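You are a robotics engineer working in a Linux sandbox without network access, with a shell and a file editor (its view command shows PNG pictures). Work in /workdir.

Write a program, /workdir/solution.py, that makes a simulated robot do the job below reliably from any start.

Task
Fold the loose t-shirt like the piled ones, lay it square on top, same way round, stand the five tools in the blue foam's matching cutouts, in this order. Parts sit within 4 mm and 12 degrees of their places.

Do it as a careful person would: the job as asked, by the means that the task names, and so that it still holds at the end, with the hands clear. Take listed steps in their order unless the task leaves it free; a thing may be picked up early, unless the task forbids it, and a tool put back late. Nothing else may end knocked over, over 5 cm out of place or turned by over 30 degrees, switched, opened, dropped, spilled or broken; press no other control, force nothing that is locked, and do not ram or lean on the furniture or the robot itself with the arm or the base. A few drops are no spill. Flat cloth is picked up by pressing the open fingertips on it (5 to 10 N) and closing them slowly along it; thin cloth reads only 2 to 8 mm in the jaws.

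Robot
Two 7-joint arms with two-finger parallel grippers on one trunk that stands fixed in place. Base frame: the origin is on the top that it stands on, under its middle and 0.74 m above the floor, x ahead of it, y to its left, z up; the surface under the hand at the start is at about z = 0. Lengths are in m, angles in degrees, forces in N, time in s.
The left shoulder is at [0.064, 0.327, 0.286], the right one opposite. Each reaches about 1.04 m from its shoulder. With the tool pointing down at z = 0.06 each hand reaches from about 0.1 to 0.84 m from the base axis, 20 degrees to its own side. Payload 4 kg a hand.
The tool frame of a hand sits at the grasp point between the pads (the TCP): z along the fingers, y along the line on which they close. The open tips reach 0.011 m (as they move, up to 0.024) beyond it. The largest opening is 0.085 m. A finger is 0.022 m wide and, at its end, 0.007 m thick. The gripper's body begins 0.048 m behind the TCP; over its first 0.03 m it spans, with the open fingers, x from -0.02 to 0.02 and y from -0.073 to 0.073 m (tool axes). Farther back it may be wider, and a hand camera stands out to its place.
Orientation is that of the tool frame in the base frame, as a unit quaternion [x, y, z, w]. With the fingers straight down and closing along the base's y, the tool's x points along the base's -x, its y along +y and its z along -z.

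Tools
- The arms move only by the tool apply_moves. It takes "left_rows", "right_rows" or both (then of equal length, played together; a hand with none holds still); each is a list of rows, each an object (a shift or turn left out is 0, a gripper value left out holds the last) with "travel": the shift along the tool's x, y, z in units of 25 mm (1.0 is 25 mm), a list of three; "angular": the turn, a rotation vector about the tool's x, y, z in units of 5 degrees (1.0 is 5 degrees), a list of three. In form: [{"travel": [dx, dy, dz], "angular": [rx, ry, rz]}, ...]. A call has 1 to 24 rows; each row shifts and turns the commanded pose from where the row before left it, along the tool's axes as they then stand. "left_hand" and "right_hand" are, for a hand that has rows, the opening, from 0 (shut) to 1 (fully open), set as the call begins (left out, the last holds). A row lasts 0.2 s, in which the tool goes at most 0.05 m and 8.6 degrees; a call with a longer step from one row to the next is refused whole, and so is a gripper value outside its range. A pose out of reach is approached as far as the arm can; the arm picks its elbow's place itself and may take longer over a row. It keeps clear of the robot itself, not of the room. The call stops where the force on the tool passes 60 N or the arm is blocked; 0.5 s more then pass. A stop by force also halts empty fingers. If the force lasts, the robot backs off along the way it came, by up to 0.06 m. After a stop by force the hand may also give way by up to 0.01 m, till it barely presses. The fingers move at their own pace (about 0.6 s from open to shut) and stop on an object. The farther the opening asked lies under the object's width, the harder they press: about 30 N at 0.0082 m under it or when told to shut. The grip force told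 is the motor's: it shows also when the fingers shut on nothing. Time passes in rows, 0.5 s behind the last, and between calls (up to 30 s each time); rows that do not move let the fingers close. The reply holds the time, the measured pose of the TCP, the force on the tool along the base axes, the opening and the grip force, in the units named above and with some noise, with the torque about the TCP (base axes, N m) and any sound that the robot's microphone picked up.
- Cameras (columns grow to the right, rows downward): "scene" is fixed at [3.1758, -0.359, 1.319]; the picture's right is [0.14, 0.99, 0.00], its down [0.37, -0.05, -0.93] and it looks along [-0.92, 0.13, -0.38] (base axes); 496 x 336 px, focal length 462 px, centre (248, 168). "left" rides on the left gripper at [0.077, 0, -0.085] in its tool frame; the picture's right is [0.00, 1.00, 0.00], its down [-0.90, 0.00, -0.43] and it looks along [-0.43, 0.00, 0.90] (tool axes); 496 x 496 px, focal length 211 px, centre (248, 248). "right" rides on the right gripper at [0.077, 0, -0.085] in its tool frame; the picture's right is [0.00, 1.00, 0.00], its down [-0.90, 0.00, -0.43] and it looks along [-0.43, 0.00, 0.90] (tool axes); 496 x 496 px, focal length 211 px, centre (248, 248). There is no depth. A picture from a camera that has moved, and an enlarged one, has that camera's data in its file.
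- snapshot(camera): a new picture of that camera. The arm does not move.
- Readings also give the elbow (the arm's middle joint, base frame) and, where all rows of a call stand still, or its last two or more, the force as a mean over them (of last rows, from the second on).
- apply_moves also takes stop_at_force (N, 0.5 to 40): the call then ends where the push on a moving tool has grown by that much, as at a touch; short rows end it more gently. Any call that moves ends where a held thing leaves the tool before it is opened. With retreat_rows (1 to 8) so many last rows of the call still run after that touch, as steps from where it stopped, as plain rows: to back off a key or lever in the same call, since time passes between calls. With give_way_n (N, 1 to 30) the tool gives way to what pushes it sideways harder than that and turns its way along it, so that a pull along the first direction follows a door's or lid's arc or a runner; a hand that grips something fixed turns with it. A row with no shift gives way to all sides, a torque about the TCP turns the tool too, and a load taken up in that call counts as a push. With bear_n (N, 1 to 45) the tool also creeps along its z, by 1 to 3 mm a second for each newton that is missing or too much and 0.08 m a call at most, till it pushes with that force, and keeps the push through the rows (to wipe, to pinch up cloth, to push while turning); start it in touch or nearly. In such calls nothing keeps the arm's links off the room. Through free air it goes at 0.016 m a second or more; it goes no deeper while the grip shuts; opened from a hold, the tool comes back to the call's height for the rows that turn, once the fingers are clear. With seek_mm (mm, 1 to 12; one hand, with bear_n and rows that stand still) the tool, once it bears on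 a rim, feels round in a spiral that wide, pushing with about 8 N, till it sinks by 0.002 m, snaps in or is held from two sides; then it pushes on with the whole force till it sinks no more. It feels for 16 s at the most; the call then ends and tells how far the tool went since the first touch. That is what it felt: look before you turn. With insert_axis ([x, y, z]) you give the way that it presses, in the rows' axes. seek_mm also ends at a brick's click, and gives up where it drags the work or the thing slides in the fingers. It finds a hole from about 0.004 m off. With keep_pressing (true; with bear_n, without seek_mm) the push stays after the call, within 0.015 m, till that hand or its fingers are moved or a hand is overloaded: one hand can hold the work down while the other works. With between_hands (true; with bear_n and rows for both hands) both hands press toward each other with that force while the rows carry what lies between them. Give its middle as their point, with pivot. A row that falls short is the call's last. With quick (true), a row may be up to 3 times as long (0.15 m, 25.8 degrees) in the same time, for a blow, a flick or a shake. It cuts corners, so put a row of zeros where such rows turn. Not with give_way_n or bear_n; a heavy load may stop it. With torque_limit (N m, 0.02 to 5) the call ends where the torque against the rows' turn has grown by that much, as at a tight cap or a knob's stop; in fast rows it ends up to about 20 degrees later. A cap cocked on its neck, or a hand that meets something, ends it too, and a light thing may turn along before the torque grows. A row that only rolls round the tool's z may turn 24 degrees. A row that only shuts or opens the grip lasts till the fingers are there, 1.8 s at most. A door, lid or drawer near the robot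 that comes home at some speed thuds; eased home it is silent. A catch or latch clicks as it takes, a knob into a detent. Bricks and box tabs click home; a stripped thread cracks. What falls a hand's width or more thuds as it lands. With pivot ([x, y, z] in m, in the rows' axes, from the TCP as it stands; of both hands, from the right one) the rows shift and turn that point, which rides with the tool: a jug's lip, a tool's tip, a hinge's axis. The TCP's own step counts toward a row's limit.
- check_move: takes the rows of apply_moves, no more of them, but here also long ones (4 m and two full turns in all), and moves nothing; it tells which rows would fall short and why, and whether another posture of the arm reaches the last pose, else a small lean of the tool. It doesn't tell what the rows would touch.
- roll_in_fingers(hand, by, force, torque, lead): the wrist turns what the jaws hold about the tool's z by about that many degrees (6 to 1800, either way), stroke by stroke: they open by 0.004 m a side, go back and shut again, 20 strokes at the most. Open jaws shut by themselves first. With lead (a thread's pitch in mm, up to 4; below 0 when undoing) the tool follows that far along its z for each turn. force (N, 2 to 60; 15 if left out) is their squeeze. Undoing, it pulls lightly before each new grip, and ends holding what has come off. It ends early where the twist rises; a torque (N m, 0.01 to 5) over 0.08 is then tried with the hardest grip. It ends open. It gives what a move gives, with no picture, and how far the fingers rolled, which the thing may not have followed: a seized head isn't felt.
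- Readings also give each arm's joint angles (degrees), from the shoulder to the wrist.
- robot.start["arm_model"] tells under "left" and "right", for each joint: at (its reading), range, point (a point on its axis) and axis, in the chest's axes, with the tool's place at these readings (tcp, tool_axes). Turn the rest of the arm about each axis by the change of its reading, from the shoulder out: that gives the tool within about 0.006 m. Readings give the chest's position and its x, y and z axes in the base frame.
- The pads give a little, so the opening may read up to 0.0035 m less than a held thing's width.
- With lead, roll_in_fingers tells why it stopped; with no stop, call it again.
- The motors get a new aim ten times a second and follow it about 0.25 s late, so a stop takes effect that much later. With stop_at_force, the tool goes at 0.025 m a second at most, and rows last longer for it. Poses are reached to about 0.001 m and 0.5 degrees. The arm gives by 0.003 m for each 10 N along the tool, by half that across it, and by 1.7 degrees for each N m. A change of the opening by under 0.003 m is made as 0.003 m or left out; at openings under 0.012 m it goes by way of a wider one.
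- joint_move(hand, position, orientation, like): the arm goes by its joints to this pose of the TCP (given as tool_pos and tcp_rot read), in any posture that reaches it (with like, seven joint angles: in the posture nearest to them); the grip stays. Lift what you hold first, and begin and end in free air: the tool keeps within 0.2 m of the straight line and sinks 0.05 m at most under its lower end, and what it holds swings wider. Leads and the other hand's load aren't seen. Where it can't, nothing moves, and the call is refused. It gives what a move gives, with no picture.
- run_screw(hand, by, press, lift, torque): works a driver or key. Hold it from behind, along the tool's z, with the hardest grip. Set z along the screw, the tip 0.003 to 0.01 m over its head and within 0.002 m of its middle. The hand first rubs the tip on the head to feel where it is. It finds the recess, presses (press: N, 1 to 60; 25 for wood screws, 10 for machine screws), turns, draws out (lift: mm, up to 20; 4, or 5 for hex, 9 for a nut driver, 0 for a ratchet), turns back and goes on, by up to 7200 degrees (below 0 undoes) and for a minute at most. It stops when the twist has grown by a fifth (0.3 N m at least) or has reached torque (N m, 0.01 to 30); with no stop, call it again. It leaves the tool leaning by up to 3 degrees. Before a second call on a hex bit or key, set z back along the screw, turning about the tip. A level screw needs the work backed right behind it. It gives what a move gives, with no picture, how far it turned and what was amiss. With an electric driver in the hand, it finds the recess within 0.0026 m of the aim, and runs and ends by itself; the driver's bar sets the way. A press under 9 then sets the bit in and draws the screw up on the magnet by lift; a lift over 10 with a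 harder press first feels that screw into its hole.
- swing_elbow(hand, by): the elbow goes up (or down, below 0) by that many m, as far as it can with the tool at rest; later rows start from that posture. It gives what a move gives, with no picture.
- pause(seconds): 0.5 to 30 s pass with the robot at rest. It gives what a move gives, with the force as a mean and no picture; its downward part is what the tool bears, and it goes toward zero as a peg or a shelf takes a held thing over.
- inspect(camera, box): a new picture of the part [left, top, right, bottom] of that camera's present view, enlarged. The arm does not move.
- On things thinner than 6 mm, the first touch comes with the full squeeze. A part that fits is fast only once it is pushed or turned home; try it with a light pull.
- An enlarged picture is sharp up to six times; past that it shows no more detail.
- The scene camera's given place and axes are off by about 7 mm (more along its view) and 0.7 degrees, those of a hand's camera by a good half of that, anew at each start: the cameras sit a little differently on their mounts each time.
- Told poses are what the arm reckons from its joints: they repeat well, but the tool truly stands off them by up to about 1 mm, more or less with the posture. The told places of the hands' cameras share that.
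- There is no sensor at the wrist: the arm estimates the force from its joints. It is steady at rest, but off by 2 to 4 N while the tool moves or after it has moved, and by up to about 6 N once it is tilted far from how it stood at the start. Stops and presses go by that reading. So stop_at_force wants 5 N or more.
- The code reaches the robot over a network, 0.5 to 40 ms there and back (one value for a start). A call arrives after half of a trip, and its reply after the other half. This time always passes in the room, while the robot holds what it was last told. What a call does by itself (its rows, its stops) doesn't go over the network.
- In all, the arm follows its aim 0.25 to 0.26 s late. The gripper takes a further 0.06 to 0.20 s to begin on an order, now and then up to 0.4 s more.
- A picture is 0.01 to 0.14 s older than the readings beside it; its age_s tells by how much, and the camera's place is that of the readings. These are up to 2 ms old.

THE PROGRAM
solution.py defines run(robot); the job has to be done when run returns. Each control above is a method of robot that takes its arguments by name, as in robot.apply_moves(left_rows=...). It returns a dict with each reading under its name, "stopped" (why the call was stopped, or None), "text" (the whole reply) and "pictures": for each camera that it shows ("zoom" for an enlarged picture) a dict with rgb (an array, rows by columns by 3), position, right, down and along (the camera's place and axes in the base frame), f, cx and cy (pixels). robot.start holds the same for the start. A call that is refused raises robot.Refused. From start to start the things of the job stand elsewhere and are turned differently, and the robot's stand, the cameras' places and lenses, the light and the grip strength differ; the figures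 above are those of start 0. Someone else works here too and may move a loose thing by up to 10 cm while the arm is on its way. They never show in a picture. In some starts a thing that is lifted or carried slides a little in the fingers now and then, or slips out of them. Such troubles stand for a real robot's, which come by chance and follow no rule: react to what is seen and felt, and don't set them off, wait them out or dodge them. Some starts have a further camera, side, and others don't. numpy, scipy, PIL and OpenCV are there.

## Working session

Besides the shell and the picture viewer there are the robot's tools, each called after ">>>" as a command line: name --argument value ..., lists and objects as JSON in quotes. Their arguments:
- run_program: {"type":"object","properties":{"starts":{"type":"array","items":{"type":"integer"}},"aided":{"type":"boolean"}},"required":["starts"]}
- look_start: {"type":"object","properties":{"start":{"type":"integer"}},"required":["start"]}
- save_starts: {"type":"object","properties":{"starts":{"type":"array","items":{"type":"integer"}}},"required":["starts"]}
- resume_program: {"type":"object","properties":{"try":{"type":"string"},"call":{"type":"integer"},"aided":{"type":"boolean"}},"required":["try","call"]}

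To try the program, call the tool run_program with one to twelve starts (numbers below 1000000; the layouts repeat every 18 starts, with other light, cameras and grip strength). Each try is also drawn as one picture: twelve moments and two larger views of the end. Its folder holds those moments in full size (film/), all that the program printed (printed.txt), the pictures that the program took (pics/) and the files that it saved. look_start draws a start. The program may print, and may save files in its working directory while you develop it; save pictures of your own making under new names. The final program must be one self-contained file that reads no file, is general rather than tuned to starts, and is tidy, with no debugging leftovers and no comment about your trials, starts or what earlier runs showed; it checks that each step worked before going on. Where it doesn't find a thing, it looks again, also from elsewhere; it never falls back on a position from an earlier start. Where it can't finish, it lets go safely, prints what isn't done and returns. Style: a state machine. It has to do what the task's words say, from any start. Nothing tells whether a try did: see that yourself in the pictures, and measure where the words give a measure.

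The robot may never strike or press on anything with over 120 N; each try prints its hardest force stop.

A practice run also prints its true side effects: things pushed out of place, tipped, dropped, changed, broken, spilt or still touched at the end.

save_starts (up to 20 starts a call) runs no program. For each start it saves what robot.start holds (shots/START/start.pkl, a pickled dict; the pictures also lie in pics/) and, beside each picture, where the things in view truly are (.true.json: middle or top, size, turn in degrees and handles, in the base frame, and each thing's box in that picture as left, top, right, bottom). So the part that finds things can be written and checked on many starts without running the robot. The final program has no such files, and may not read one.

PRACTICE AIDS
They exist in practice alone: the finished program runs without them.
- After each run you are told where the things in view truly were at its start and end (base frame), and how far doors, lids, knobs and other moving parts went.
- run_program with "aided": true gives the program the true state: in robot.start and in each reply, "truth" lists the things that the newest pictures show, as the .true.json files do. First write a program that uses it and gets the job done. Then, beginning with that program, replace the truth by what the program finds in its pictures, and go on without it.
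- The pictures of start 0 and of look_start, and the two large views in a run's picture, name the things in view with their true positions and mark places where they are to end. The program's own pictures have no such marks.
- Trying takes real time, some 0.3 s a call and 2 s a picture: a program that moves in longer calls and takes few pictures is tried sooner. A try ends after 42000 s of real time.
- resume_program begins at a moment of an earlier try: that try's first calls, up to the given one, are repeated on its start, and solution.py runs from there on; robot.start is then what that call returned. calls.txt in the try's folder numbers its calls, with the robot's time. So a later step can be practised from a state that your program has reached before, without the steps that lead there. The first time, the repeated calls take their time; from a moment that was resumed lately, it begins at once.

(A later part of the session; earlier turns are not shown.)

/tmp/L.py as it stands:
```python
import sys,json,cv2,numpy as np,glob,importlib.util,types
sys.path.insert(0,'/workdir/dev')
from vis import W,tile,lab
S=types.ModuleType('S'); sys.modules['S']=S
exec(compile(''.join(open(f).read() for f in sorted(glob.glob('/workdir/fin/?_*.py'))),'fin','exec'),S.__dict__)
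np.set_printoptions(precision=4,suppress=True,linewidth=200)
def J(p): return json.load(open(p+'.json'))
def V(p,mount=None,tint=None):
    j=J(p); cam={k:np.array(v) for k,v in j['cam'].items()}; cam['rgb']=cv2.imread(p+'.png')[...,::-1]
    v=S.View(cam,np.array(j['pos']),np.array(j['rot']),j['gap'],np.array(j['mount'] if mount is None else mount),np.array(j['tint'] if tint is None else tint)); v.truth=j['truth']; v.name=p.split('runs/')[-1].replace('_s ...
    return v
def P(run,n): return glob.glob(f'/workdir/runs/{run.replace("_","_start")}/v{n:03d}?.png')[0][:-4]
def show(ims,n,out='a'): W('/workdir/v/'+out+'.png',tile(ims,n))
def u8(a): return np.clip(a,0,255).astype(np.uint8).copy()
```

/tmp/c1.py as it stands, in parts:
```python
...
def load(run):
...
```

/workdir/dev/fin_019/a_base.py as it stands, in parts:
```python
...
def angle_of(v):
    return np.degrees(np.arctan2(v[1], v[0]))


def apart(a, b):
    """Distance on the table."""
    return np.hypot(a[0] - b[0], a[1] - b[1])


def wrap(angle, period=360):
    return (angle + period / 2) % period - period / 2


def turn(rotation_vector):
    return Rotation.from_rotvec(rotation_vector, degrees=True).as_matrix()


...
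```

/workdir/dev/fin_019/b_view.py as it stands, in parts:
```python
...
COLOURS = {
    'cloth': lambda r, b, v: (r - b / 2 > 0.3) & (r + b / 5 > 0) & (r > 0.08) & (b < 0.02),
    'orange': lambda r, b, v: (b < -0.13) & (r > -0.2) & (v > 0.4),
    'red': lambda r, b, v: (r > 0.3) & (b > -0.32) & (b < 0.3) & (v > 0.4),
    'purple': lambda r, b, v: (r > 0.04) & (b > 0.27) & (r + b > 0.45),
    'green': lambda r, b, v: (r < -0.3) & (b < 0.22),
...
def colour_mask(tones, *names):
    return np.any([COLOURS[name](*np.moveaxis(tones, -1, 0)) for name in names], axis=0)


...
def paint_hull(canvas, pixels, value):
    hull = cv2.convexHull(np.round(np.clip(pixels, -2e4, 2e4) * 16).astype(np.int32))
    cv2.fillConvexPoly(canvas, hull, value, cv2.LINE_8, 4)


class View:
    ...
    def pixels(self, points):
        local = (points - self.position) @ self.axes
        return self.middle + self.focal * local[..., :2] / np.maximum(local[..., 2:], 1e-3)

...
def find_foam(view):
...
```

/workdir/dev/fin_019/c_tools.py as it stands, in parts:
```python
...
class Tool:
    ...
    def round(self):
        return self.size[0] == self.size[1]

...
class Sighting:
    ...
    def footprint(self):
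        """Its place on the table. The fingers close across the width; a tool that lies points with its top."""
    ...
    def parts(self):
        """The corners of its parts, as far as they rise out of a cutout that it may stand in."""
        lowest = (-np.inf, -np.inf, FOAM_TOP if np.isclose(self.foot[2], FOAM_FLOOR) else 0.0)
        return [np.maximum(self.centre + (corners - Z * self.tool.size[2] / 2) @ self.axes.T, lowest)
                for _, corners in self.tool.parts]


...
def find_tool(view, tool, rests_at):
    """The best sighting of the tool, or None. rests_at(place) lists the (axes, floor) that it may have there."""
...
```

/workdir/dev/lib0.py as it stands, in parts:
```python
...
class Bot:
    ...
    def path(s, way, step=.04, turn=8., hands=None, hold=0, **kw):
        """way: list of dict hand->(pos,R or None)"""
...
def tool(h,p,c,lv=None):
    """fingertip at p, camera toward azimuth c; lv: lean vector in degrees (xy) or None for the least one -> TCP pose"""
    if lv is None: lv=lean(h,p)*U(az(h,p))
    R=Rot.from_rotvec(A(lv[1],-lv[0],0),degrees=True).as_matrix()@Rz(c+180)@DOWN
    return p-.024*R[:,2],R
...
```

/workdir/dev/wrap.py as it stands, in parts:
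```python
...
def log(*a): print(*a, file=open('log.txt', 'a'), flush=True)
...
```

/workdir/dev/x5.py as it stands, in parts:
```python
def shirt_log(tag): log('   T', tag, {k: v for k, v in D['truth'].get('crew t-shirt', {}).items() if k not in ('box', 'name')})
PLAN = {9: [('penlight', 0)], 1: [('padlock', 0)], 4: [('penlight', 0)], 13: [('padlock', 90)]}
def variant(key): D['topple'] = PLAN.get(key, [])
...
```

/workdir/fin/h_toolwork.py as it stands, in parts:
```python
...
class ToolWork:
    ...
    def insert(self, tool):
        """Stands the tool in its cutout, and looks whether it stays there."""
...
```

View /workdir/v/a.png

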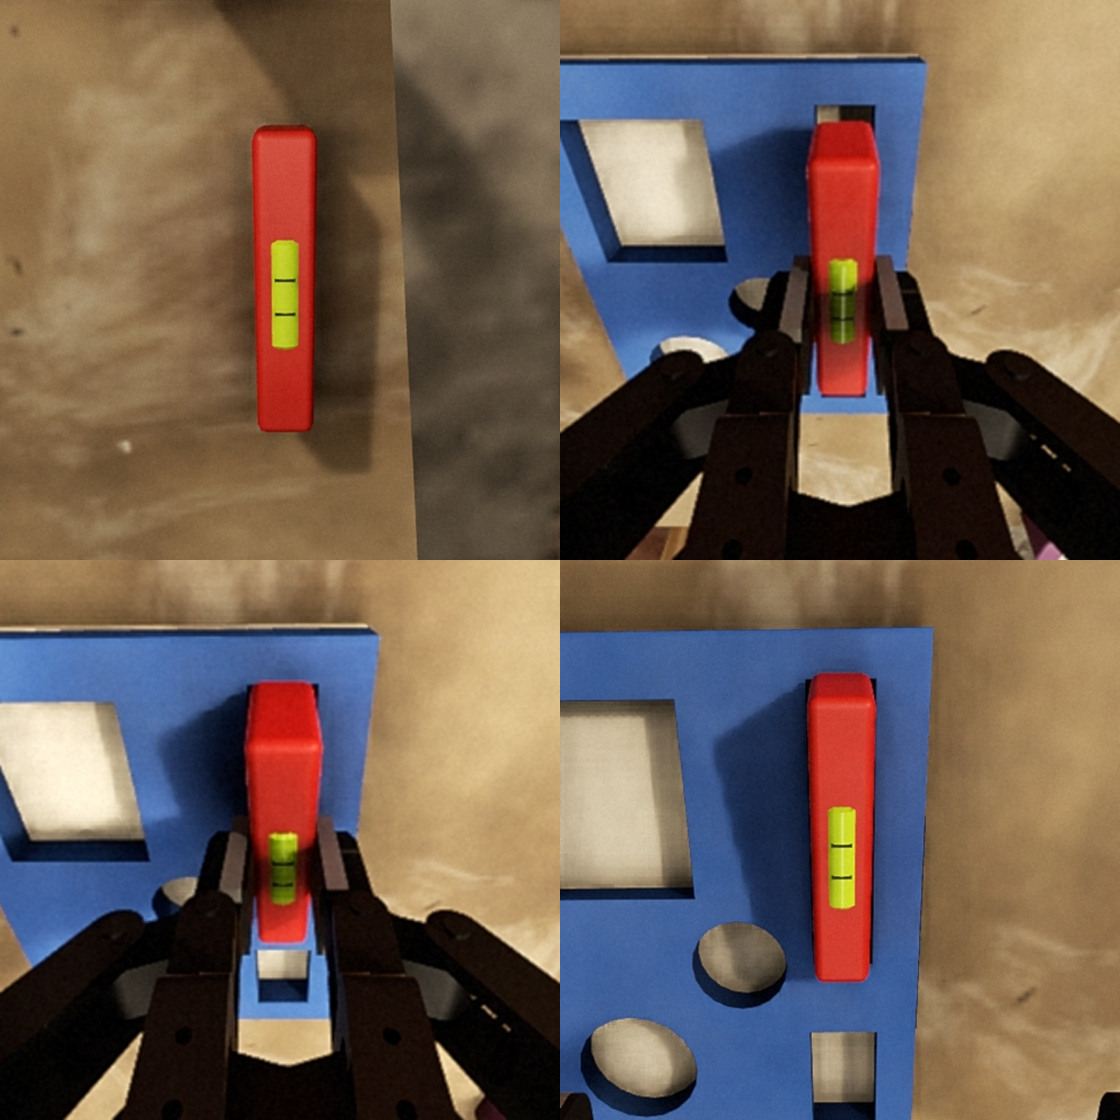

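```bash
cd /workdir; cat > /tmp/seat.py <<'E'
import sys,re; sys.path.insert(0,'/tmp')
from L import *
OFF={'tape':(-.0315,.0449),'level':(.0452,.0353),'jar':(-.0335,-.055),'padlock':(.0452,-.0596),'penlight':(.0082,-.012)}
rows=[]
for d in sorted(sum([glob.glob(f'/workdir/runs/{r}_start*') for r in sys.argv[1:]],[])):
    L=open(d+'/log.txt').read().split('\n'); tool=None; first=False
    for k,l in enumerate(L):
        m=re.match(r'   spot (\w+) v\d+ \(array\(\[(.*?)\]\)',l)
        if m: tool=m[1]; first=True; seen=np.array(eval('['+m[2]+']')); pick=None
        if tool and l.startswith('[') and re.search(r'gf(2|3)\d',l) and first and pick is None:
            pick=np.array(re.search(r'\| . \[(.*?)\]',l)[1].split(),float)
        m=re.match(r'   foam moved\? v(\d+) False',l)
        if m and first:
            t=[x for x in L[k+1:k+5] if x.startswith('   touch')]
            if not t: continue
            first=False
            p=glob.glob(f'{d}/v{int(m[1]):03d}?.json')[0]; j=json.load(open(p))
            T=[x for x in j['truth'] if tool in x['name']]; F=[x for x in j['truth'] if 'foam' in x['name']]
            if not T or not F: continue
            c=np.array(F[0]['centre'][:2])+S.turn(S.Z*S.wrap(F[0]['yaw']-90,180))[:2,:2]@OFF[tool]
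            e=(np.array(T[0]['centre'][:2])-c)*1000; ax=np.array(j['rot'])[:2,0]
            rows.append((tool,d[14:].replace('_start','_'),e.round(1),round(S.angle_of(ax)),float(t[0].split()[1]),T[0]['tilt'],None if pick is None else ((pick-seen)[:2]*1000).round(1)))
for name in OFF:
    r=[x for x in rows if x[0]==name]; e=np.array([x[2] for x in r]); ok=np.array([x[4]<.0105 for x in r])
    print(name,len(r),'ok',ok.sum(),'median',np.median(e,0),'sd ok',e[ok].std(0), 'touch range ok',min(x[4] for x in r),max(x[4] for x in r if x[4]<.0105), 'pick off sd',np.std([x[6] for x in r if x[6] is not None],0))
    for x in r:
        if x[4]>=.0105: print('    ',x[1:])
E
python3 /tmp/seat.py 016 017 018 019 020
python3 - <<'E'
import sys; sys.path.insert(0,'/tmp')
from L import *
for run,n in (('020_1020',319),('020_1020',342)):
    f=S.find_foam(V(P(run,n))); print({k:(round(c.length*1000,1),round(c.width*1000,1)) for k,c in f.cutouts.items()})
E
```

```text
tape 62 ok 37 median [-0.5  0.1] sd ok [1.0373 1.07  ] touch range ok 0.0068 0.0093 pick off sd [36.0016 43.1554]
     ('016_1', array([-0.5,  2.1]), 90, 0.0339, 1, array([-0.5, -0.1]))
     ('016_1', array([-0.5,  1.1]), 90, 0.0221, 1, array([0.6, 0.1]))
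     ('016_1', array([-0.5,  1.1]), 90, 0.0164, 0, array([0.2, 1.2]))
     ('016_14', array([-0.5, -0.9]), 90, 0.0223, 0, array([ 1.1, -0.8]))
     ('016_187', array([-1.3,  2.6]), 90, 0.0214, 0, array([-0.4,  0.5]))
     ('016_5', array([-1.5,  3.1]), 89, 0.0224, 0, None)
     ('017_12', array([ 0.5, -1.9]), 89, 0.0265, 1, array([-0.6, -0.2]))
     ('017_15', array([-0.5,  2.1]), 90, 0.0212, 0, None)
     ('017_16', array([-1.5,  2.1]), 90, 0.0221, 0, array([ 0.8, -0.5]))
     ('017_17', array([-2.3,  1.6]), 89, 0.022, 0, array([-1.3,  0.4]))
     ('017_6', array([-0.5,  0.1]), 90, 0.0145, 1, array([-212. ,  287.2]))
     ('017_61', array([-2.5,  3.1]), 90, 0.0225, 0, array([-0.9, -0.1]))
     ('017_8', array([0.5, 0.1]), 90, 0.0219, 0, array([0.7, 0.1]))
     ('018_13', array([ 0.5, -0.9]), 90, 0.0213, 0, None)
     ('018_2', array([ 0.5, -0.9]), 90, 0.0246, 1, array([0.4, 0.5]))
     ('018_3', array([0.5, 0.1]), 91, 0.0212, 0, array([ 0.2, -0.2]))
     ('018_5', array([-1.5,  3.1]), 90, 0.0218, 0, None)
     ('019_13', array([0.5, 0.1]), 90, 0.0303, 2, None)
     ('019_187', array([-0.3,  1.6]), 90, 0.0214, 0, array([ 0.3, -0.2]))
     ('019_3', array([ 0.5, -2.9]), 90, 0.0215, 0, array([ 1.3, -1. ]))
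     ('019_4', array([-0.5,  1.1]), 91, 0.0218, 0, array([-0.9, -0.7]))
     ('019_7', array([0.5, 0.1]), 90, 0.0219, 0, array([0.2, 0.7]))
     ('020_1019', array([-0.5,  3.1]), 90, 0.0217, 0, None)
     ('020_1024', array([-1.5,  3.1]), 90, 0.0223, 1, array([-0.3,  0.7]))
     ('020_13', array([-0.5, -1.9]), 90, 0.0216, 0, None)
level 59 ok 33 median [-0.2 -0.3] sd ok [1.2163 1.2658] touch range ok 0.0072 0.0092 pick off sd [0.643  0.5325]
     ('016_0', array([-1.2,  1.7]), 90, 0.0218, 0, array([-1. ,  0.7]))
     ('016_0', array([-1.2,  2.7]), 90, 0.0215, 0, array([-0.8, -0.5]))
     ('016_1', array([-1.2, -0.3]), 91, 0.0213, 1, array([ 1.4, -1.1]))
     ('016_187', array([-1.8,  1.5]), 89, 0.0208, 1, array([-0.2,  0.4]))
     ('016_5', array([-2.2,  1.7]), 90, 0.0212, 1, None)
     ('017_0', array([-0.2,  0.7]), 90, 0.0214, 1, array([-1.7,  0.4]))
     ('017_11', array([-1.2,  1.7]), 90, 0.0212, 1, array([-0.2,  0.4]))
     ('017_12', array([-1.2, -2.3]), 90, 0.0208, 0, array([-1.3,  0.1]))
     ('017_16', array([-3.2,  0.7]), 90, 0.0215, 0, array([-0.1, -0.1]))
     ('017_61', array([-2.2, -0.3]), 90, 0.0217, 0, array([0.6, 0.3]))
     ('018_0', array([-1.2, -0.3]), 90, 0.0218, 0, array([ 0.1, -0.5]))
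     ('018_13', array([ 0.8, -2.3]), 90, 0.022, 1, None)
     ('018_2', array([-1.2, -1.3]), 89, 0.0218, 0, array([ 0.4, -0.1]))
     ('018_4', array([-0.2,  1.7]), 90, 0.0224, 0, array([-0.5,  0.4]))
     ('018_5', array([-2.2,  1.7]), 90, 0.0207, 0, None)
     ('018_6', array([-0.2, -0.3]), 89, 0.0207, 0, None)
     ('019_0', array([-1.2, -0.3]), 90, 0.0219, 1, array([0.4, 0. ]))
     ('019_1', array([1.8, 0.7]), 90, 0.0122, 0, array([ 0.1, -0.8]))
     ('019_13', array([-0.2, -0.3]), 90, 0.0109, 0, None)
     ('019_14', array([ 0.8, -1.3]), 89, 0.0217, 0, array([ 0.9, -0.3]))
     ('019_4', array([-0.2,  1.7]), 91, 0.0224, 0, array([-0.1,  0.2]))
     ('020_1013', array([-0.8,  0.5]), 90, 0.0123, 0, array([-0.2, -0.1]))
     ('020_1018', array([-0.2,  0.7]), 89, 0.013, 0, array([-1.2,  0.6]))
     ('020_1020', array([-0.2,  0.7]), 90, 0.0141, 0, array([-1.9,  0.7]))
     ('020_1024', array([-1.2,  1.7]), 89, 0.0213, 0, array([ 1.1, -0.4]))
     ('020_13', array([-1.2, -3.3]), 90, 0.0224, 1, None)
jar 64 ok 52 median [-1.5  0. ] sd ok [1.1461 1.1414] touch range ok 0.0018 0.0092 pick off sd [ 6.0043 27.1067]
     ('016_13', array([-0.5, -2. ]), 38, 0.0225, 1, None)
     ('016_5', array([-1.5,  0. ]), 39, 0.0217, 1, None)
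     ('016_7', array([-1.5,  0. ]), 38, 0.0217, 1, array([-1.1, -0.7]))
     ('017_2', array([-0.5, -1. ]), 38, 0.0224, 0, array([-1.7,  0. ]))
     ('018_1', array([-2.5,  0. ]), 38, 0.0227, 0, array([-0.3, -0.3]))
     ('018_14', array([ 0.5, -1. ]), 38, 0.0215, 0, array([-0.9,  0.3]))
     ('018_2', array([-2.5, -1. ]), 38, 0.0222, 0, array([-0.4,  0.3]))
     ('018_9', array([-0.5, -2. ]), 38, 0.0198, 0, array([0.5, 0.2]))
     ('019_13', array([6.5, 5. ]), 38, 0.0363, 5, None)
     ('019_43', array([-2.5, -2. ]), 38, 0.0218, 0, None)
     ('020_1018', array([-1.5, -1. ]), 38, 0.0226, 0, array([0.7, 0.5]))
     ('020_9', array([-2.5, -4. ]), 38, 0.0209, 0, array([1.1, 0.2]))
padlock 68 ok 31 median [-0.2 -0.4] sd ok [1.0776 1.4766] touch range ok 0.0068 0.009 pick off sd [  2.6862 147.3199]
     ('016_0', array([-0.2, -1.4]), -90, 0.0225, 0, array([2.8, 3.1]))
     ('016_13', array([-0.2,  2.6]), -90, 0.0219, 0, None)
     ('016_14', array([0.8, 0.6]), -90, 0.0221, 0, array([2.7, 3.1]))
     ('016_187', array([-1.2, -0.6]), -90, 0.0216, 0, array([2.6, 4. ]))
     ('016_187', array([-3.2, -5.4]), -90, 0.0206, 0, array([0.1, 0.7]))
     ('016_187', array([-1.2, -4.4]), -90, 0.0226, 0, array([0.2, 0.1]))
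     ('016_187', array([-0.2, -1.4]), -89, 0.0228, 0, array([ 0. , -0.5]))
     ('016_187', array([-1.2, -4.4]), -89, 0.0214, 0, array([0.1, 0.8]))
     ('016_187', array([-1.2, -3.4]), -90, 0.0209, 0, array([0.7, 0.6]))
     ('016_187', array([-1.2, -3.4]), -90, 0.0224, 0, array([0.2, 0.4]))
     ('016_5', array([-0.2, -2.4]), -90, 0.0227, 0, None)
     ('016_9', array([0.8, 2.6]), -90, 0.0214, 0, array([2.2, 2.2]))
     ('017_0', array([-2.2, -1.4]), -90, 0.0215, 0, array([3.1, 2.8]))
     ('017_16', array([-1.2, -1.4]), -90, 0.0211, 0, array([2.2, 4.1]))
     ('017_17', array([-1.2, -1.6]), -90, 0.022, 0, array([3.3, 1.9]))
     ('017_6', array([-0.2,  1.6]), -90, 0.0176, 5, array([2.7, 2.1]))
     ('017_61', array([-2.2, -4.4]), -90, 0.0218, 0, array([2.4, 2.8]))
     ('017_8', array([-1.2, -5.4]), -90, 0.0259, 0, array([2.4, 2.9]))
     ('018_0', array([-0.2, -1.4]), -90, 0.0213, 0, array([0.1, 0.2]))
     ('018_14', array([-0.2,  1.6]), -90, 0.0215, 0, array([1.6, 1.5]))
     ('018_15', array([-1.2, -2.4]), -90, 0.0225, 0, array([1.1, 1.1]))
     ('018_5', array([-0.2, -2.4]), -90, 0.0221, 0, None)
     ('018_7', array([0.8, 2.6]), -90, 0.0209, 0, array([-0.1, -0.1]))
     ('018_9', array([0.8, 1.6]), -90, 0.0223, 1, array([1.8, 1.4]))
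     ('019_13', array([-0.2,  3.6]), -91, 0.0221, 0, None)
     ('019_15', array([-1.2, -1.4]), -90, 0.0214, 1, array([   18.5, -1024.2]))
     ('019_187', array([-1.2, -0.6]), -91, 0.0211, 0, array([2.9, 3.9]))
     ('019_43', array([ 0.8, -1.4]), -91, 0.0218, 0, None)
     ('019_8', array([-0.2, -2.4]), -90, 0.0399, 2, array([2.7, 3.3]))
     ('019_9', array([ 1.8, -2.4]), -90, 0.0412, 4, array([2.7, 3.3]))
     ('019_9', array([1.8, 2.6]), -90, 0.012, 1, array([ 0. , -0.9]))
     ('020_1010', array([-2.2, -2.4]), -91, 0.0231, 0, array([2.7, 3.5]))
     ('020_1013', array([-0.2, -2.4]), -90, 0.0225, 0, array([2.5, 2.9]))
     ('020_1014', array([-2.2,  7.6]), -90, 0.0397, 0, array([2. , 1.4]))
     ('020_1014', array([-1.2, -1.4]), -90, 0.0267, 2, array([-0.3, -1.5]))
     ('020_1018', array([-0.2, -1.4]), -91, 0.028, 2, array([2.2, 2.5]))
     ('020_1019', array([-2.2, -0.4]), -90, 0.0241, 0, None)
penlight 59 ok 42 median [-0.2  0.1] sd ok [0.8886 1.2307] touch range ok 0.0071 0.0098 pick off sd [ 52.2308 193.1442]
     ('016_0', array([-2.2, -3. ]), -100, 0.0221, 0, array([1. , 1.2]))
     ('016_1', array([-1.2,  1. ]), -60, 0.0215, 0, array([1.6, 1.4]))
     ('016_13', array([0.8, 1. ]), -100, 0.0255, 0, None)
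     ('016_9', array([-0.2,  3. ]), -10, 0.0249, 0, array([2.2, 2.1]))
     ('017_10', array([-0.2,  1. ]), -10, 0.0217, 1, array([2. , 2.4]))
     ('017_16', array([-1.2, -3. ]), -100, 0.0214, 0, array([0.9, 1.7]))
     ('017_8', array([-1.2, -4. ]), -100, 0.0224, 0, array([1.2, 1.9]))
     ('018_0', array([-1.2, -1. ]), -100, 0.0222, 0, array([ 0.6, -0.3]))
     ('018_13', array([16.8,  2. ]), -10, 0.0418, 5, None)
     ('018_13', array([0.8, 3. ]), -10, 0.0214, 0, None)
     ('018_7', array([-0.2,  2. ]), -100, 0.0217, 1, array([2.8, 3.1]))
     ('018_9', array([1.8, 1. ]), -10, 0.0257, 0, array([-0.6, -0.7]))
     ('019_0', array([-0.2, -2. ]), -100, 0.0219, 1, array([1.1, 2.2]))
     ('019_4', array([-1.2,  2. ]), -100, 0.0209, 1, array([0.7, 2.2]))
     ('019_8', array([-1.2, -2. ]), -101, 0.0223, 0, array([1.6, 1.3]))
     ('020_1010', array([-1.2, -0. ]), -10, 0.022, 0, array([1.7, 1.3]))
     ('020_1013', array([-1.2,  1. ]), -100, 0.0387, 1, array([1.3, 1.2]))
{'tape': (np.float64(64.4), np.float64(53.9)), 'level': (np.float64(93.2), np.float64(22.4)), 'jar': (np.float64(44.9), np.float64(44.9)), 'padlock': (np.float64(41.6), np.float64(26.4)), 'penlight': (np.float64(34.0), np.float64(33.9))}
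{'tape': (np.float64(64.4), np.float64(53.9)), 'jar': (np.float64(45.1), np.float64(44.6)), 'padlock': (np.float64(41.6), np.float64(26.4)), 'penlight': (np.float64(34.4), np.float64(34.2))}
```

```bash
cd /workdir; cat > /tmp/t4.py <<'E'
import sys; sys.path.insert(0,'/tmp')
from L import *
ims=[]
sr=S.shows_ring
for run,name,ns in (('020_9','penlight',(485,491,501,507,379,496)),):
    for n in ns:
        v=V(P(run,n)); tool=[t for t in S.TOOLS if t.name==name][0]
        t=[t for t in v.truth if name in t['name']][0]
        cands=[]
        def spy(view,s):
            r=sr(view,s); cands.append((s,r)); return r
        S.shows_ring=spy
        s=S.find_tool(v,tool,lambda p:[(r,0.0) for r in tool.rests] if S.apart(p,t['centre'])<.07 else [])
        im=u8(cv2.imread(P(run,n)+'.png')[...,::-1].astype(float)*1.5)
        print(run,n,s and s.centre,t['centre'],t['yaw'],[(c.centre,round(c.quality,2),c.stands,r) for c,r in cands])
        for c,r in cands:
          for c in c.parts():
            h=cv2.convexHull(v.pixels(c).astype(np.int32)); cv2.polylines(im,[h],True,(0,255,255) if r else (255,0,255),1)
        ims.append(cv2.resize(im,(400,400)))
        m=S.colour_mask(v.tones,'black'); ims.append(cv2.resize(u8(np.dstack([m*255,S.colour_mask(v.tones,'white')*255,~v.clear*255])),(400,400)))
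show(ims,4)
E
python3 /tmp/t4.py
```

```text
020_9 485 [0.42   0.169  0.0155] [0.423, 0.167, 0.014] 173.0 [(array([0.42  , 0.169 , 0.0155]), np.float64(0.65), np.False_, np.True_), (array([0.42  , 0.169 , 0.0155]), np.float64(0.65), np.False_, np.False_)]
020_9 491 None [0.423, 0.167, 0.014] 173.0 [(array([0.4098, 0.1616, 0.0155]), np.float64(0.65), np.False_, np.False_), (array([0.4098, 0.1616, 0.0155]), np.float64(0.65), np.False_, np.False_)]
020_9 501 None [0.423, 0.167, 0.014] 173.0 [(array([0.4099, 0.161 , 0.0155]), np.float64(0.65), np.False_, np.False_), (array([0.4099, 0.161 , 0.0155]), np.float64(0.65), np.False_, np.False_)]
020_9 507 None [0.423, 0.167, 0.014] 173.0 [(array([0.4097, 0.1609, 0.0155]), np.float64(0.65), np.False_, np.False_), (array([0.4097, 0.1609, 0.0155]), np.float64(0.65), np.False_, np.False_)]
020_9 379 [0.5118 0.5934 0.0155] [0.508, 0.589, 0.014] -61.0 [(array([0.5239, 0.6016, 0.036 ]), np.float64(0.43), np.True_, np.False_), (array([0.5118, 0.5934, 0.0155]), np.float64(0.66), np.False_, np.False_), (array([0.5118, 0.5934, 0.0155]), np.float64(0.66), np.False_, np.True_)]
020_9 496 [0.4195 0.1643 0.0155] [0.423, 0.167, 0.014] 173.0 [(array([0.4195, 0.1643, 0.0155]), np.float64(0.63), np.False_, np.True_), (array([0.4195, 0.1643, 0.0155]), np.float64(0.63), np.False_, np.False_)]
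```

View /workdir/v/a.png

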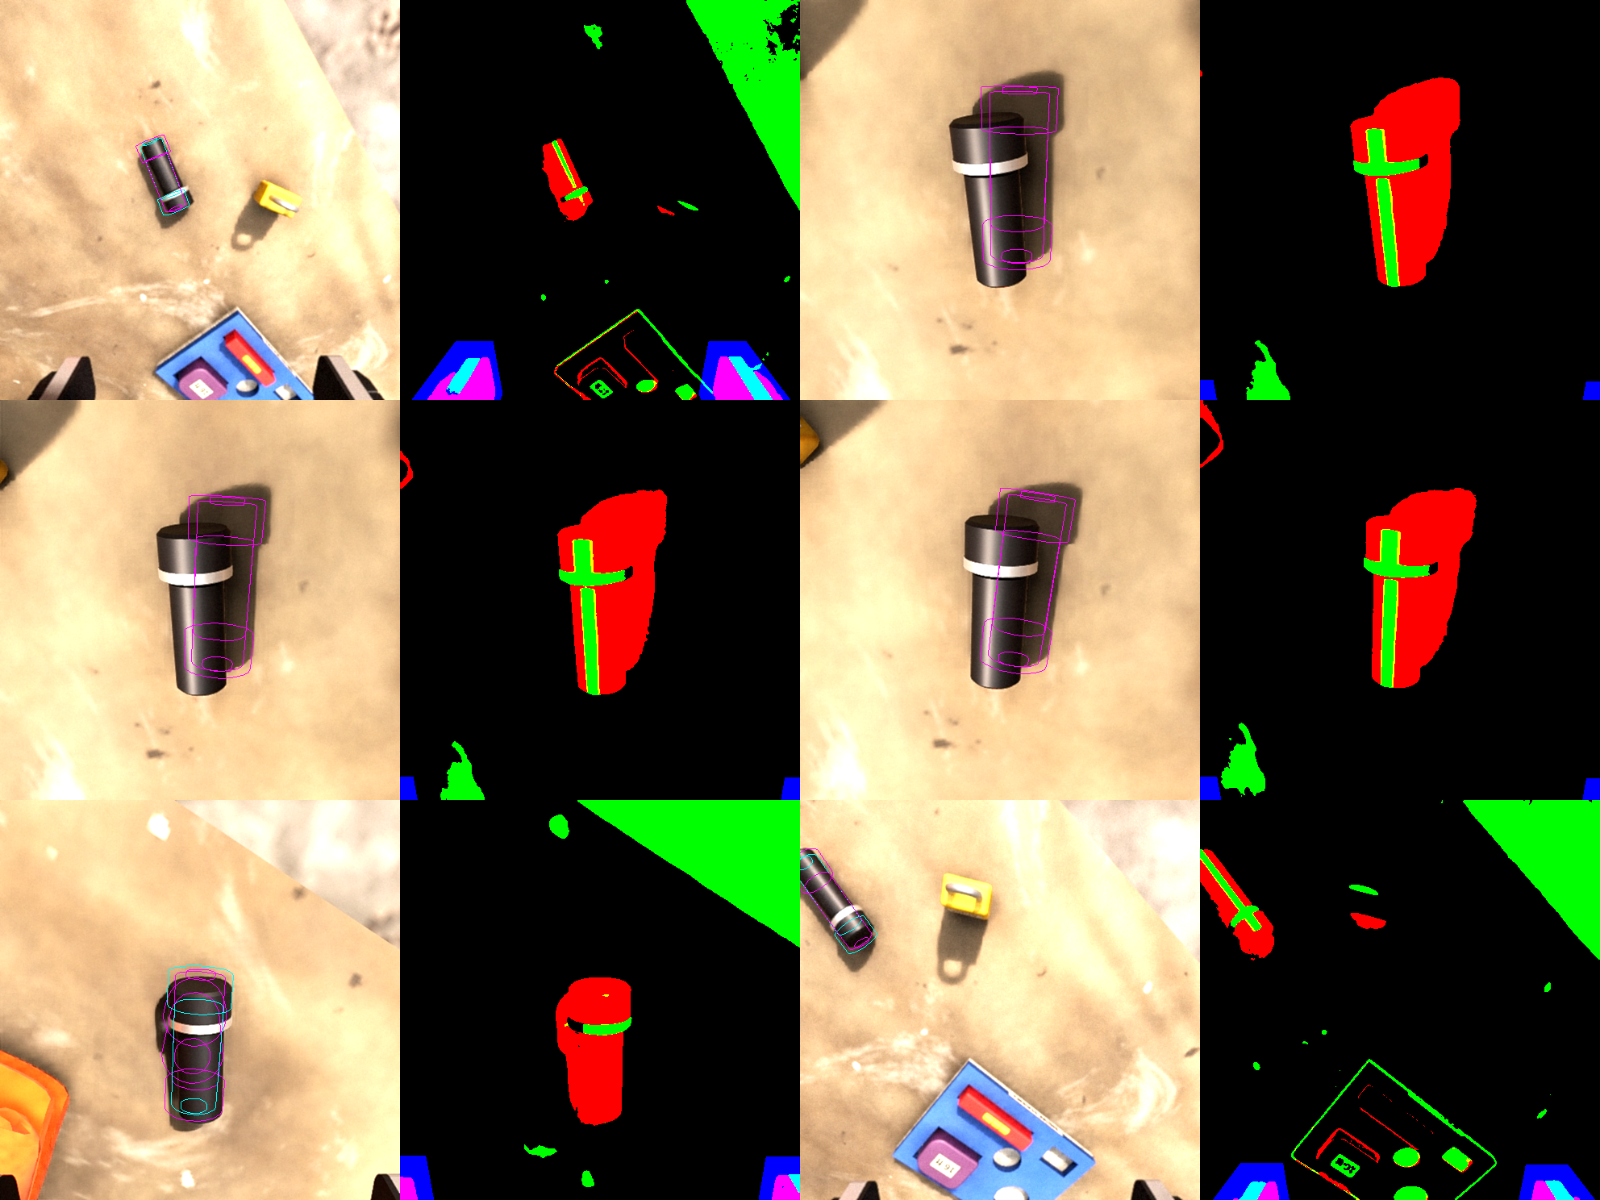

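```bash
cd /workdir; cat > /tmp/pl.py <<'E'
import sys,re; sys.path.insert(0,'/tmp')
from L import *
tool=[t for t in S.TOOLS if t.name=='penlight'][0]
def true_sighting(t):
    if t['tilt']<20: return S.Sighting(tool,np.array(t['centre']),np.eye(3))
for d in sorted(glob.glob('/workdir/runs/019_start*')+glob.glob('/workdir/runs/020_start*')):
    L=open(d+'/log.txt').read().split('\n')
    ns=[int(m[1]) for m in (re.match(r'   spot penlight v(\d+) \(',l) for l in L) if m]
    out=[]
    for n in ns[1:4:2]:
        v=V(glob.glob(f'{d}/v{n:03d}?.png')[0][:-4]); t=[t for t in v.truth if 'penlight' in t['name']][0]
        s=true_sighting(t)
        if not s: continue
        c=np.zeros(v.clear.shape,np.uint8)
        for p in s.parts()[:2]: S.paint_hull(c,v.pixels(p),1)
        k=np.ones((11,11),np.uint8); black=S.colour_mask(v.tones,'black')&v.clear
        inn=(cv2.erode(c,k)>0)&black; outt=(cv2.dilate(c,k)==0)&(cv2.dilate(c,np.ones((121,121),np.uint8))>0)&black
        f=lambda m:'%5d b%s v%s'%(m.sum(),np.percentile(v.tones[m][:,1],(10,50,90)).round(2),np.percentile(v.tones[m][:,2],(10,50,90)).round(2)) if m.sum()>100 else '-'
        print(d[14:].ljust(14),n,'in',f(inn),' out',f(outt))
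E
python3 /tmp/pl.py
```

```text
019_start0     128 in  4110 b[0.01 0.13 0.22] v[0.2  0.24 0.29]  out -
019_start0     435 in  3468 b[-0.1   0.13  0.21] v[0.13 0.25 0.3 ]  out  2277 b[-0.13 -0.11 -0.06] v[0.29 0.31 0.33]
019_start1     128 in  4472 b[-0.02  0.1   0.2 ] v[0.2  0.24 0.31]  out -
019_start1     486 in  3772 b[-0.13  0.14  0.2 ] v[0.19 0.29 0.34]  out   237 b[-0.2  -0.08 -0.03] v[0.17 0.24 0.32]
019_start13    141 in  4551 b[0.01 0.14 0.23] v[0.18 0.22 0.28]  out -
019_start13    458 in  4140 b[-0.16  0.16  0.23] v[0.12 0.23 0.3 ]  out   170 b[-0.18 -0.07  0.02] v[0.16 0.26 0.34]
019_start14    130 in  4692 b[-0.04  0.16  0.25] v[0.16 0.23 0.28]  out   215 b[-0.1  -0.03  0.02] v[0.23 0.3  0.35]
019_start14    504 in  3954 b[-0.21  0.18  0.25] v[0.14 0.26 0.31]  out   541 b[-0.12 -0.04  0.01] v[0.11 0.3  0.33]
019_start15    133 in  3888 b[-0.05  0.13  0.22] v[0.18 0.23 0.31]  out   111 b[-0.09 -0.06 -0.04] v[0.27 0.31 0.33]
019_start15    423 in  3663 b[-0.2   0.12  0.22] v[0.16 0.27 0.32]  out  2609 b[-0.14 -0.11 -0.08] v[0.25 0.29 0.32]
019_start187   127 in  4131 b[-0.08  0.1   0.21] v[0.17 0.22 0.29]  out  1485 b[-0.05 -0.02  0.02] v[0.24 0.32 0.34]
019_start187   436 in  3404 b[-0.22  0.13  0.22] v[0.15 0.27 0.32]  out   516 b[-0.16 -0.07  0.08] v[0.15 0.27 0.35]
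019_start3     130 in  4169 b[0.04 0.15 0.21] v[0.27 0.31 0.36]  out   175 b[-0.02  0.01  0.02] v[0.32 0.33 0.35]
019_start3     477 in  2558 b[0.06 0.19 0.21] v[0.25 0.33 0.38]  out   891 b[-0.14 -0.07  0.  ] v[0.22 0.3  0.32]
019_start4     131 in  4378 b[-0.2   0.08  0.2 ] v[0.13 0.22 0.29]  out   192 b[-0.22 -0.15 -0.06] v[0.14 0.22 0.31]
019_start4     480 in  3600 b[-0.22  0.13  0.21] v[0.17 0.29 0.36]  out   243 b[-0.23 -0.14  0.04] v[0.18 0.23 0.33]
019_start43    127 in  4491 b[-0.04  0.11  0.22] v[0.18 0.22 0.28]  out   395 b[-0.04 -0.01  0.03] v[0.27 0.33 0.36]
019_start43    441 in  3875 b[-0.2   0.11  0.22] v[0.14 0.23 0.28]  out  2561 b[-0.11 -0.09 -0.05] v[0.28 0.31 0.32]
019_start7     141 in  4474 b[-0.09  0.1   0.21] v[0.17 0.21 0.27]  out   224 b[-0.06 -0.03 -0.01] v[0.29 0.31 0.33]
019_start7     440 in  3813 b[-0.22  0.13  0.22] v[0.13 0.24 0.28]  out   250 b[-0.21 -0.1  -0.02] v[0.17 0.28 0.33]
019_start8     131 in  4349 b[-0.08  0.12  0.24] v[0.12 0.18 0.24]  out -
019_start8     413 in  3835 b[-0.12  0.14  0.24] v[0.1  0.21 0.26]  out -
019_start9     129 in  4395 b[0.05 0.17 0.23] v[0.24 0.28 0.34]  out  1292 b[-0.01  0.01  0.02] v[0.31 0.32 0.34]
019_start9     358 in  3627 b[-0.07  0.18  0.23] v[0.18 0.29 0.33]  out  3009 b[-0.09 -0.07 -0.04] v[0.25 0.29 0.32]
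020_start1     165 in  4314 b[-0.02  0.11  0.2 ] v[0.21 0.25 0.32]  out -
020_start1     420 in  3861 b[-0.08  0.14  0.2 ] v[0.19 0.28 0.33]  out   225 b[-0.13 -0.06  0.01] v[0.17 0.24 0.33]
020_start1010  133 in  4274 b[-0.08  0.12  0.22] v[0.15 0.22 0.28]  out  1914 b[-0.09 -0.06 -0.04] v[0.29 0.32 0.33]
020_start1010  393 in  3672 b[-0.19  0.14  0.22] v[0.14 0.26 0.3 ]  out  1070 b[-0.15 -0.09 -0.  ] v[0.19 0.32 0.33]
020_start1013  129 in  4152 b[-0.14  0.1   0.22] v[0.18 0.25 0.31]  out   541 b[-0.94 -0.12  0.05] v[0.17 0.3  0.33]
020_start1013  402 in  3752 b[-0.16  0.12  0.22] v[0.15 0.24 0.29]  out   486 b[-0.16 -0.05  0.1 ] v[0.14 0.29 0.34]
020_start1014  130 in  4461 b[-0.14  0.02  0.18] v[0.15 0.21 0.28]  out  3494 b[-0.1  -0.08 -0.04] v[0.27 0.28 0.31]
020_start1014  387 in  3912 b[-0.15  0.09  0.19] v[0.15 0.25 0.3 ]  out  3074 b[-0.15 -0.12 -0.08] v[0.26 0.28 0.32]
020_start1018  127 in  4479 b[-0.1   0.14  0.22] v[0.12 0.18 0.23]  out -
020_start1018  379 in  3007 b[-0.01  0.2   0.25] v[0.04 0.18 0.25]  out  2954 b[-0.14 -0.11 -0.09] v[0.25 0.31 0.33]
020_start1019  130 in  3985 b[-0.15  0.11  0.22] v[0.15 0.26 0.31]  out   192 b[-0.17 -0.1   0.01] v[0.1  0.27 0.32]
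020_start1019  388 in  3563 b[-0.14  0.13  0.22] v[0.14 0.26 0.3 ]  out  1890 b[-0.15 -0.11 -0.03] v[0.3  0.32 0.33]
020_start1020  130 in  4362 b[-0.1   0.08  0.2 ] v[0.15 0.19 0.25]  out  1135 b[-0.05 -0.03  0.01] v[0.29 0.31 0.33]
020_start1020  386 in  3850 b[-0.21  0.11  0.21] v[0.11 0.21 0.27]  out  2214 b[-0.15 -0.13 -0.08] v[0.31 0.32 0.33]
020_start1024  130 in  4499 b[-0.08  0.11  0.22] v[0.15 0.2  0.27]  out  3075 b[-0.04 -0.02  0.  ] v[0.28 0.3  0.32]
020_start1024  398 in  3905 b[-0.2   0.14  0.22] v[0.14 0.25 0.3 ]  out  2197 b[-0.11 -0.09 -0.03] v[0.27 0.31 0.33]
020_start1025  130 in  4527 b[-0.02  0.13  0.23] v[0.21 0.26 0.31]  out  2949 b[-0.06  0.01  0.07] v[0.2  0.25 0.31]
020_start1025  382 in  3261 b[-0.08  0.18  0.23] v[0.19 0.28 0.33]  out  3361 b[-0.19 -0.15 -0.1 ] v[0.22 0.24 0.28]
020_start13    128 in  4504 b[0.   0.13 0.22] v[0.17 0.21 0.28]  out -
020_start13    440 in  4092 b[-0.1   0.15  0.23] v[0.11 0.22 0.28]  out   225 b[-0.11 -0.    0.05] v[0.17 0.27 0.34]
020_start4     131 in  4258 b[-0.21  0.08  0.2 ] v[0.15 0.24 0.32]  out   144 b[-0.22 -0.16 -0.09] v[0.16 0.23 0.31]
020_start4     315 in  3721 b[-0.23  0.12  0.2 ] v[0.15 0.26 0.33]  out   246 b[-0.23 -0.16 -0.03] v[0.16 0.22 0.31]
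020_start9     124 in  4254 b[0.05 0.17 0.23] v[0.26 0.32 0.38]  out   132 b[-0.    0.02  0.05] v[0.32 0.35 0.36]
020_start9     312 in  3346 b[-0.06  0.19  0.23] v[0.2  0.3  0.34]  out  3080 b[-0.11 -0.08 -0.04] v[0.24 0.29 0.32]
```

```bash
cd /workdir; cat > /tmp/pl2.py <<'E'
import sys,re; sys.path.insert(0,'/tmp')
from L import *
from dataclasses import replace
tool=[t for t in S.TOOLS if t.name=='penlight'][0]
blk=S.COLOURS['black']
S.COLOURS['dark']=lambda r,b,v: blk(r,b,v)&((b>.04)|(v<.2))
new=replace(tool,parts=[('dark',tool.parts[0][1]),('dark',tool.parts[1][1]),tool.parts[2]],marks=('black','white'))
seen=set()
for d in sorted(glob.glob('/workdir/runs/01[6-9]_start*')+glob.glob('/workdir/runs/020_start*')):
    L=open(d+'/log.txt').read().split('\n')
    for l in L:
        m=re.match(r'   spot penlight v(\d+) .*tilt\', (\d+)\)',l)
        if not m or int(m[2])<60: continue
        p=glob.glob(f'{d}/v{int(m[1]):03d}?.json')[0][:-5]; j=J(p); t=[t for t in j['truth'] if 'penlight' in t['name']][0]
        key=(d,tuple(np.round(j['pos'],2)),tuple(np.round(t['centre'],2)))
        if key in seen or t['centre'][2]<0: continue
        seen.add(key); v=V(p); o=[]
        for T in (tool,new):
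            s=S.find_tool(v,T,lambda p:[(r,0.0) for r in tool.rests] if S.apart(p,t['centre'])<.07 else [])
            o.append('None'.ljust(38) if not s else ('%s yaw %5.1f q%.2f %s'%(((s.centre-t['centre'])*1000)[:2].round(1),S.wrap(s.footprint.yaw-t['yaw']+90),s.quality,'ST' if s.stands else '')).ljust(38))
        print(d[14:].ljust(12),m[1],'z%.2f'%j['pos'][2],*o)
E
python3 /tmp/pl2.py
```

```text
016_start1   714 z0.16 [1.2 1.2] yaw  -1.2 q0.56              [1.3 1.4] yaw  -0.3 q0.57             
016_start1   717 z0.27 [2.8 4.6] yaw   1.9 q0.42              [2.8 4.8] yaw   1.1 q0.39             
016_start1   720 z0.16 [ 4.5 -3.2] yaw  -3.8 q0.60            [ 4.4 -3.3] yaw  -3.8 q0.59           
016_start1   732 z0.16 [2.9 2.5] yaw   0.2 q0.58              [2.8 2.2] yaw  -0.8 q0.56             
016_start1   744 z0.16 [2.9 3.3] yaw  -1.7 q0.64              [2.6 3.3] yaw  -2.0 q0.64             
016_start1   768 z0.16 [1.4 3.3] yaw  -5.5 q0.63              [1.3 3.2] yaw  -5.6 q0.63             
018_start9   195 z0.16 [4.2 5. ] yaw  -1.9 q0.68              [4.6 5.2] yaw  -2.6 q0.66             
018_start9   207 z0.16 [-9.4 -3.6] yaw   4.1 q0.51            [-4.5 -3.3] yaw  14.3 q0.53           
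018_start9   284 z0.16 [-9.7 -2.2] yaw   4.1 q0.50            [-3.8 -3.5] yaw  15.5 q0.53           
018_start9   302 z0.16 [0.3 4.1] yaw  -2.1 q0.69              [0.7 3.9] yaw  -0.6 q0.76             
019_start9   440 z0.16 [5.1 4.2] yaw   5.3 q0.64              [4.4 4.3] yaw   5.2 q0.61             
019_start9   453 z0.16 [-0.3 -1.7] yaw   9.0 q0.46            [-0.3 -1.8] yaw   9.3 q0.54           
019_start9   493 z0.16 [ 0.1 -2. ] yaw  10.0 q0.48            [ 0.1 -2. ] yaw  10.0 q0.54           
019_start9   561 z0.16 [0.6 3.6] yaw   0.2 q0.69              [1.3 3.2] yaw   2.6 q0.74             
019_start9   590 z0.20 None                                   None                                  
019_start9   593 z0.27 [-1.9  2.2] yaw  -1.6 q0.60            [-0.6  2.8] yaw  -0.5 q0.64           
019_start9   596 z0.16 [-6.   4.5] yaw  -7.2 q0.66            [0.9 4.3] yaw   0.6 q0.69             
020_start4   397 z0.17 [2.8 4.8] yaw  -4.2 q0.66              [3.  4.2] yaw  -5.9 q0.68             
020_start4   412 z0.16 [-0.7  0.6] yaw   0.9 q0.71            [-0.5  0.2] yaw   1.0 q0.70           
020_start9   379 z0.17 [3.8 4.4] yaw  -2.1 q0.66              [2.7 3.7] yaw  -2.7 q0.62             
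020_start9   482 z0.16 [-3.6  2.4] yaw -16.0 q0.65            [-0.3  1.8] yaw  -9.2 q0.77           
020_start9   485 z0.27 [-3.  2.] yaw -12.9 q0.65              [-1.6  2.1] yaw  -9.5 q0.68           
020_start9   491 z0.16 None                                   [-2.8 -2.6] yaw  -5.6 q0.53           
020_start9   496 z0.27 [-3.5 -2.7] yaw -10.6 q0.63            [-2.6  0.1] yaw  -8.5 q0.63           
020_start9   501 z0.16 None                                   [-2.4 -3. ] yaw  -4.8 q0.53           
020_start9   504 z0.27 [-1.9  0.1] yaw  -4.7 q0.65            [-1.5 -0.2] yaw  -6.6 q0.66           
020_start9   507 z0.16 None                                   [-2.7 -3. ] yaw  -6.4 q0.53           
020_start9   577 z0.27 [-5.2 -0.1] yaw -14.9 q0.67            [-1.8  1.6] yaw  -8.7 q0.72           
020_start9   668 z0.28 [-4.9 -6.6] yaw -12.2 q0.64            [-2.1 -1.1] yaw  -8.9 q0.64           
020_start9   673 z0.16 None                                   [-2.7 -3.1] yaw  -5.0 q0.51           
```

```bash
cd /workdir; grep -n -B12 -A8 "fell short" runs/020_start1013/log.txt | cut -c1-250 | sed 's/np.float64//g; s/array//g' | tail -32; grep -B3 -A3 "came down on" runs/020_start13/log.txt | cut -c1-200; grep -c "left the tool" runs/02*/log.txt
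```

```text
102-   spot penlight v129 (([0.4835, 0.7449, 0.036 ]), 'q', (1.0), 'stands') ('err', ([-1.5,  0.9, -0. ]), (-33.0), 'tilt', 0)
103-[130] apply t=173.8 real=388  | l [0.4831 0.7442 0.0855] f84 g45.2 F[-0.2, -0.2, 1.4] gf0.1 q[-38  48  13  70 -11  63 -33] 
104-[131] apply t=176.4 real=392 {'stop_at_force': 8} | l [0.483  0.7451 0.0386] f84 g45.2 F[-0.3, 0.6, 0.1] gf0.0 q[-39  52  12  72 -12  57 -32] 
105-[132] apply t=177.5 real=395  | l [0.483  0.7451 0.0388] f84 g23.6 F[0.4, 0.9, 0.2] gf22.3 q[-39  52  12  72 -12  57 -32] 
106-[133] apply t=181.8 real=404  | l [0.5543 0.8685 0.0569] f48 g23.6 F[-0.2, 0.9, -0.4] gf22.0 q[-47  81  18   2 -18  97   0] 
107-[134] apply t=182.5 real=406  | l [0.5544 0.8685 0.0573] f48 g23.6 F[-0.3, 0.8, -0.4] gf21.7 q[-47  81  18   2 -18  97   0] 
108-   TEXT ['left hand out of reach, approached as far as the arm can: row 1 (row 1: joint 4 at its end (1 is at the shoulder); short by 0.004 m and 1.0 degrees)']
109-[135] apply t=185.3 real=411 {'stop_at_force': 7} | l [0.5541 0.869  0.0388] f47 g23.6 F[0.3, 0.7, 1.1] gf21.5 q[-47  82  35   1 -35  96   1] stopped in row 7 (left hand): the force on the tool changed by as much as was asked; the commanded pose 
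110-   touch -0.0002
111-[136] apply t=186.6 real=413  | l [0.5541 0.8689 0.0387] f47 g38.8 F[0.9, 0.3, 0.8] gf0.1 q[-47  82  35   1 -35  96   1] 
112-[137] apply t=188.6 real=416  | l [0.5535 0.8685 0.0569] f47 g38.4 F[1.2, 1.1, 0.2] gf0.1 q[-47  81  43   2 -42  98   1] 
113-   TEXT ['left hand out of reach, approached as far as the arm can: row 1 (row 1: joint 4 at its end (1 is at the shoulder); short by 0.01 m and 1.0 degrees)']
114:SETBACK park_tools a hand fell short of its way
115-[138] apply t=189.5 real=417  | l [0.5535 0.8686 0.0568] f47 g46.7 F[1.2, 1.0, 0.2] gf0.0 q[-47  81  43   2 -42  98   1] 
116-[139] apply t=190.9 real=419  | l [0.5519 0.8677 0.1486] f47 g46.4 F[0.0, -0.5, -0.9] gf0.1 q[-37  62  43  36 -39  81  13] 
117-STATE park_tools call 139
118-[140] joint t=193.7 real=424  | l [0.4908 0.6973 0.1499] f-7 g46.7 F[1.2, 0.5, 0.3] gf0.1 q[-40  41   0  72   0  67  47] 
119-[141] apply t=194.9 real=426  | l [0.4912 0.698  0.1403] f-7 g85.1 F[0.3, 0.4, 0.4] gf0.0 q[-41  42   0  72   0  67  48] 
120-   spot padlock v143 (([0.5107, 0.6951, 0.038 ]), 'q', (0.79), 'stands') ('err', ([-1.3,  1.1,  0. ]), (-0.1), 'tilt', 0)
121-[144] apply t=197.1 real=432  | l [0.5149 0.6946 0.0896] f-7 g36.1 F[-0.1, -1.1, -0.3] gf0.0 q[-55  41 -12  90 -13  38  64] 
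122-[145] apply t=200.5 real=438 {'stop_at_force': 8} | l [0.5155 0.6948 0.0223] f-7 g36.1 F[1.4, -1.7, 1.4] gf0.0 q[-56  48 -13  92 -14  30  66] 
   MOVED earplug jar [0.32, -0.36, 0.029] [0.331, -0.31, 0.029] 0
[433] apply t=686.0 real=6201  | r [ 0.3199 -0.3593  0.0701] f-6 g58.2 F[1.4, 0.0, 0.7] gf0.1 q[  2  20  10 133  -6  33   8] 
[434] apply t=687.7 real=6205 {'stop_at_force': 8} | r [ 0.3204 -0.3592  0.0529] f-7 g58.2 F[1.3, -0.7, 0.4] gf0.0 q[  1  23   9 134  -8  28   8] stopped in row 6 (right hand): the force on the tool c
SETBACK stand_tools the fingers came down on something at the jar
[435] apply t=688.6 real=6207  | r [ 0.3203 -0.3593  0.0529] f-7 g66.6 F[1.4, 0.0, -1.5] gf0.1 q[  1  23   9 134  -8  28   8] 
[436] apply t=689.8 real=6209  | r [ 0.3199 -0.3598  0.1499] f-7 g66.6 F[2.5, -0.8, -1.0] gf0.1 q[  4   5  12 130  -1  45   2] 
STATE stand_tools call 436
runs/020_start1/log.txt:4
runs/020_start1010/log.txt:0
runs/020_start1013/log.txt:4
runs/020_start1014/log.txt:0
runs/020_start1018/log.txt:2
runs/020_start1019/log.txt:0
runs/020_start1020/log.txt:0
runs/020_start1024/log.txt:0
runs/020_start1025/log.txt:0
runs/020_start13/log.txt:0
runs/020_start4/log.txt:0
runs/020_start9/log.txt:8
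```

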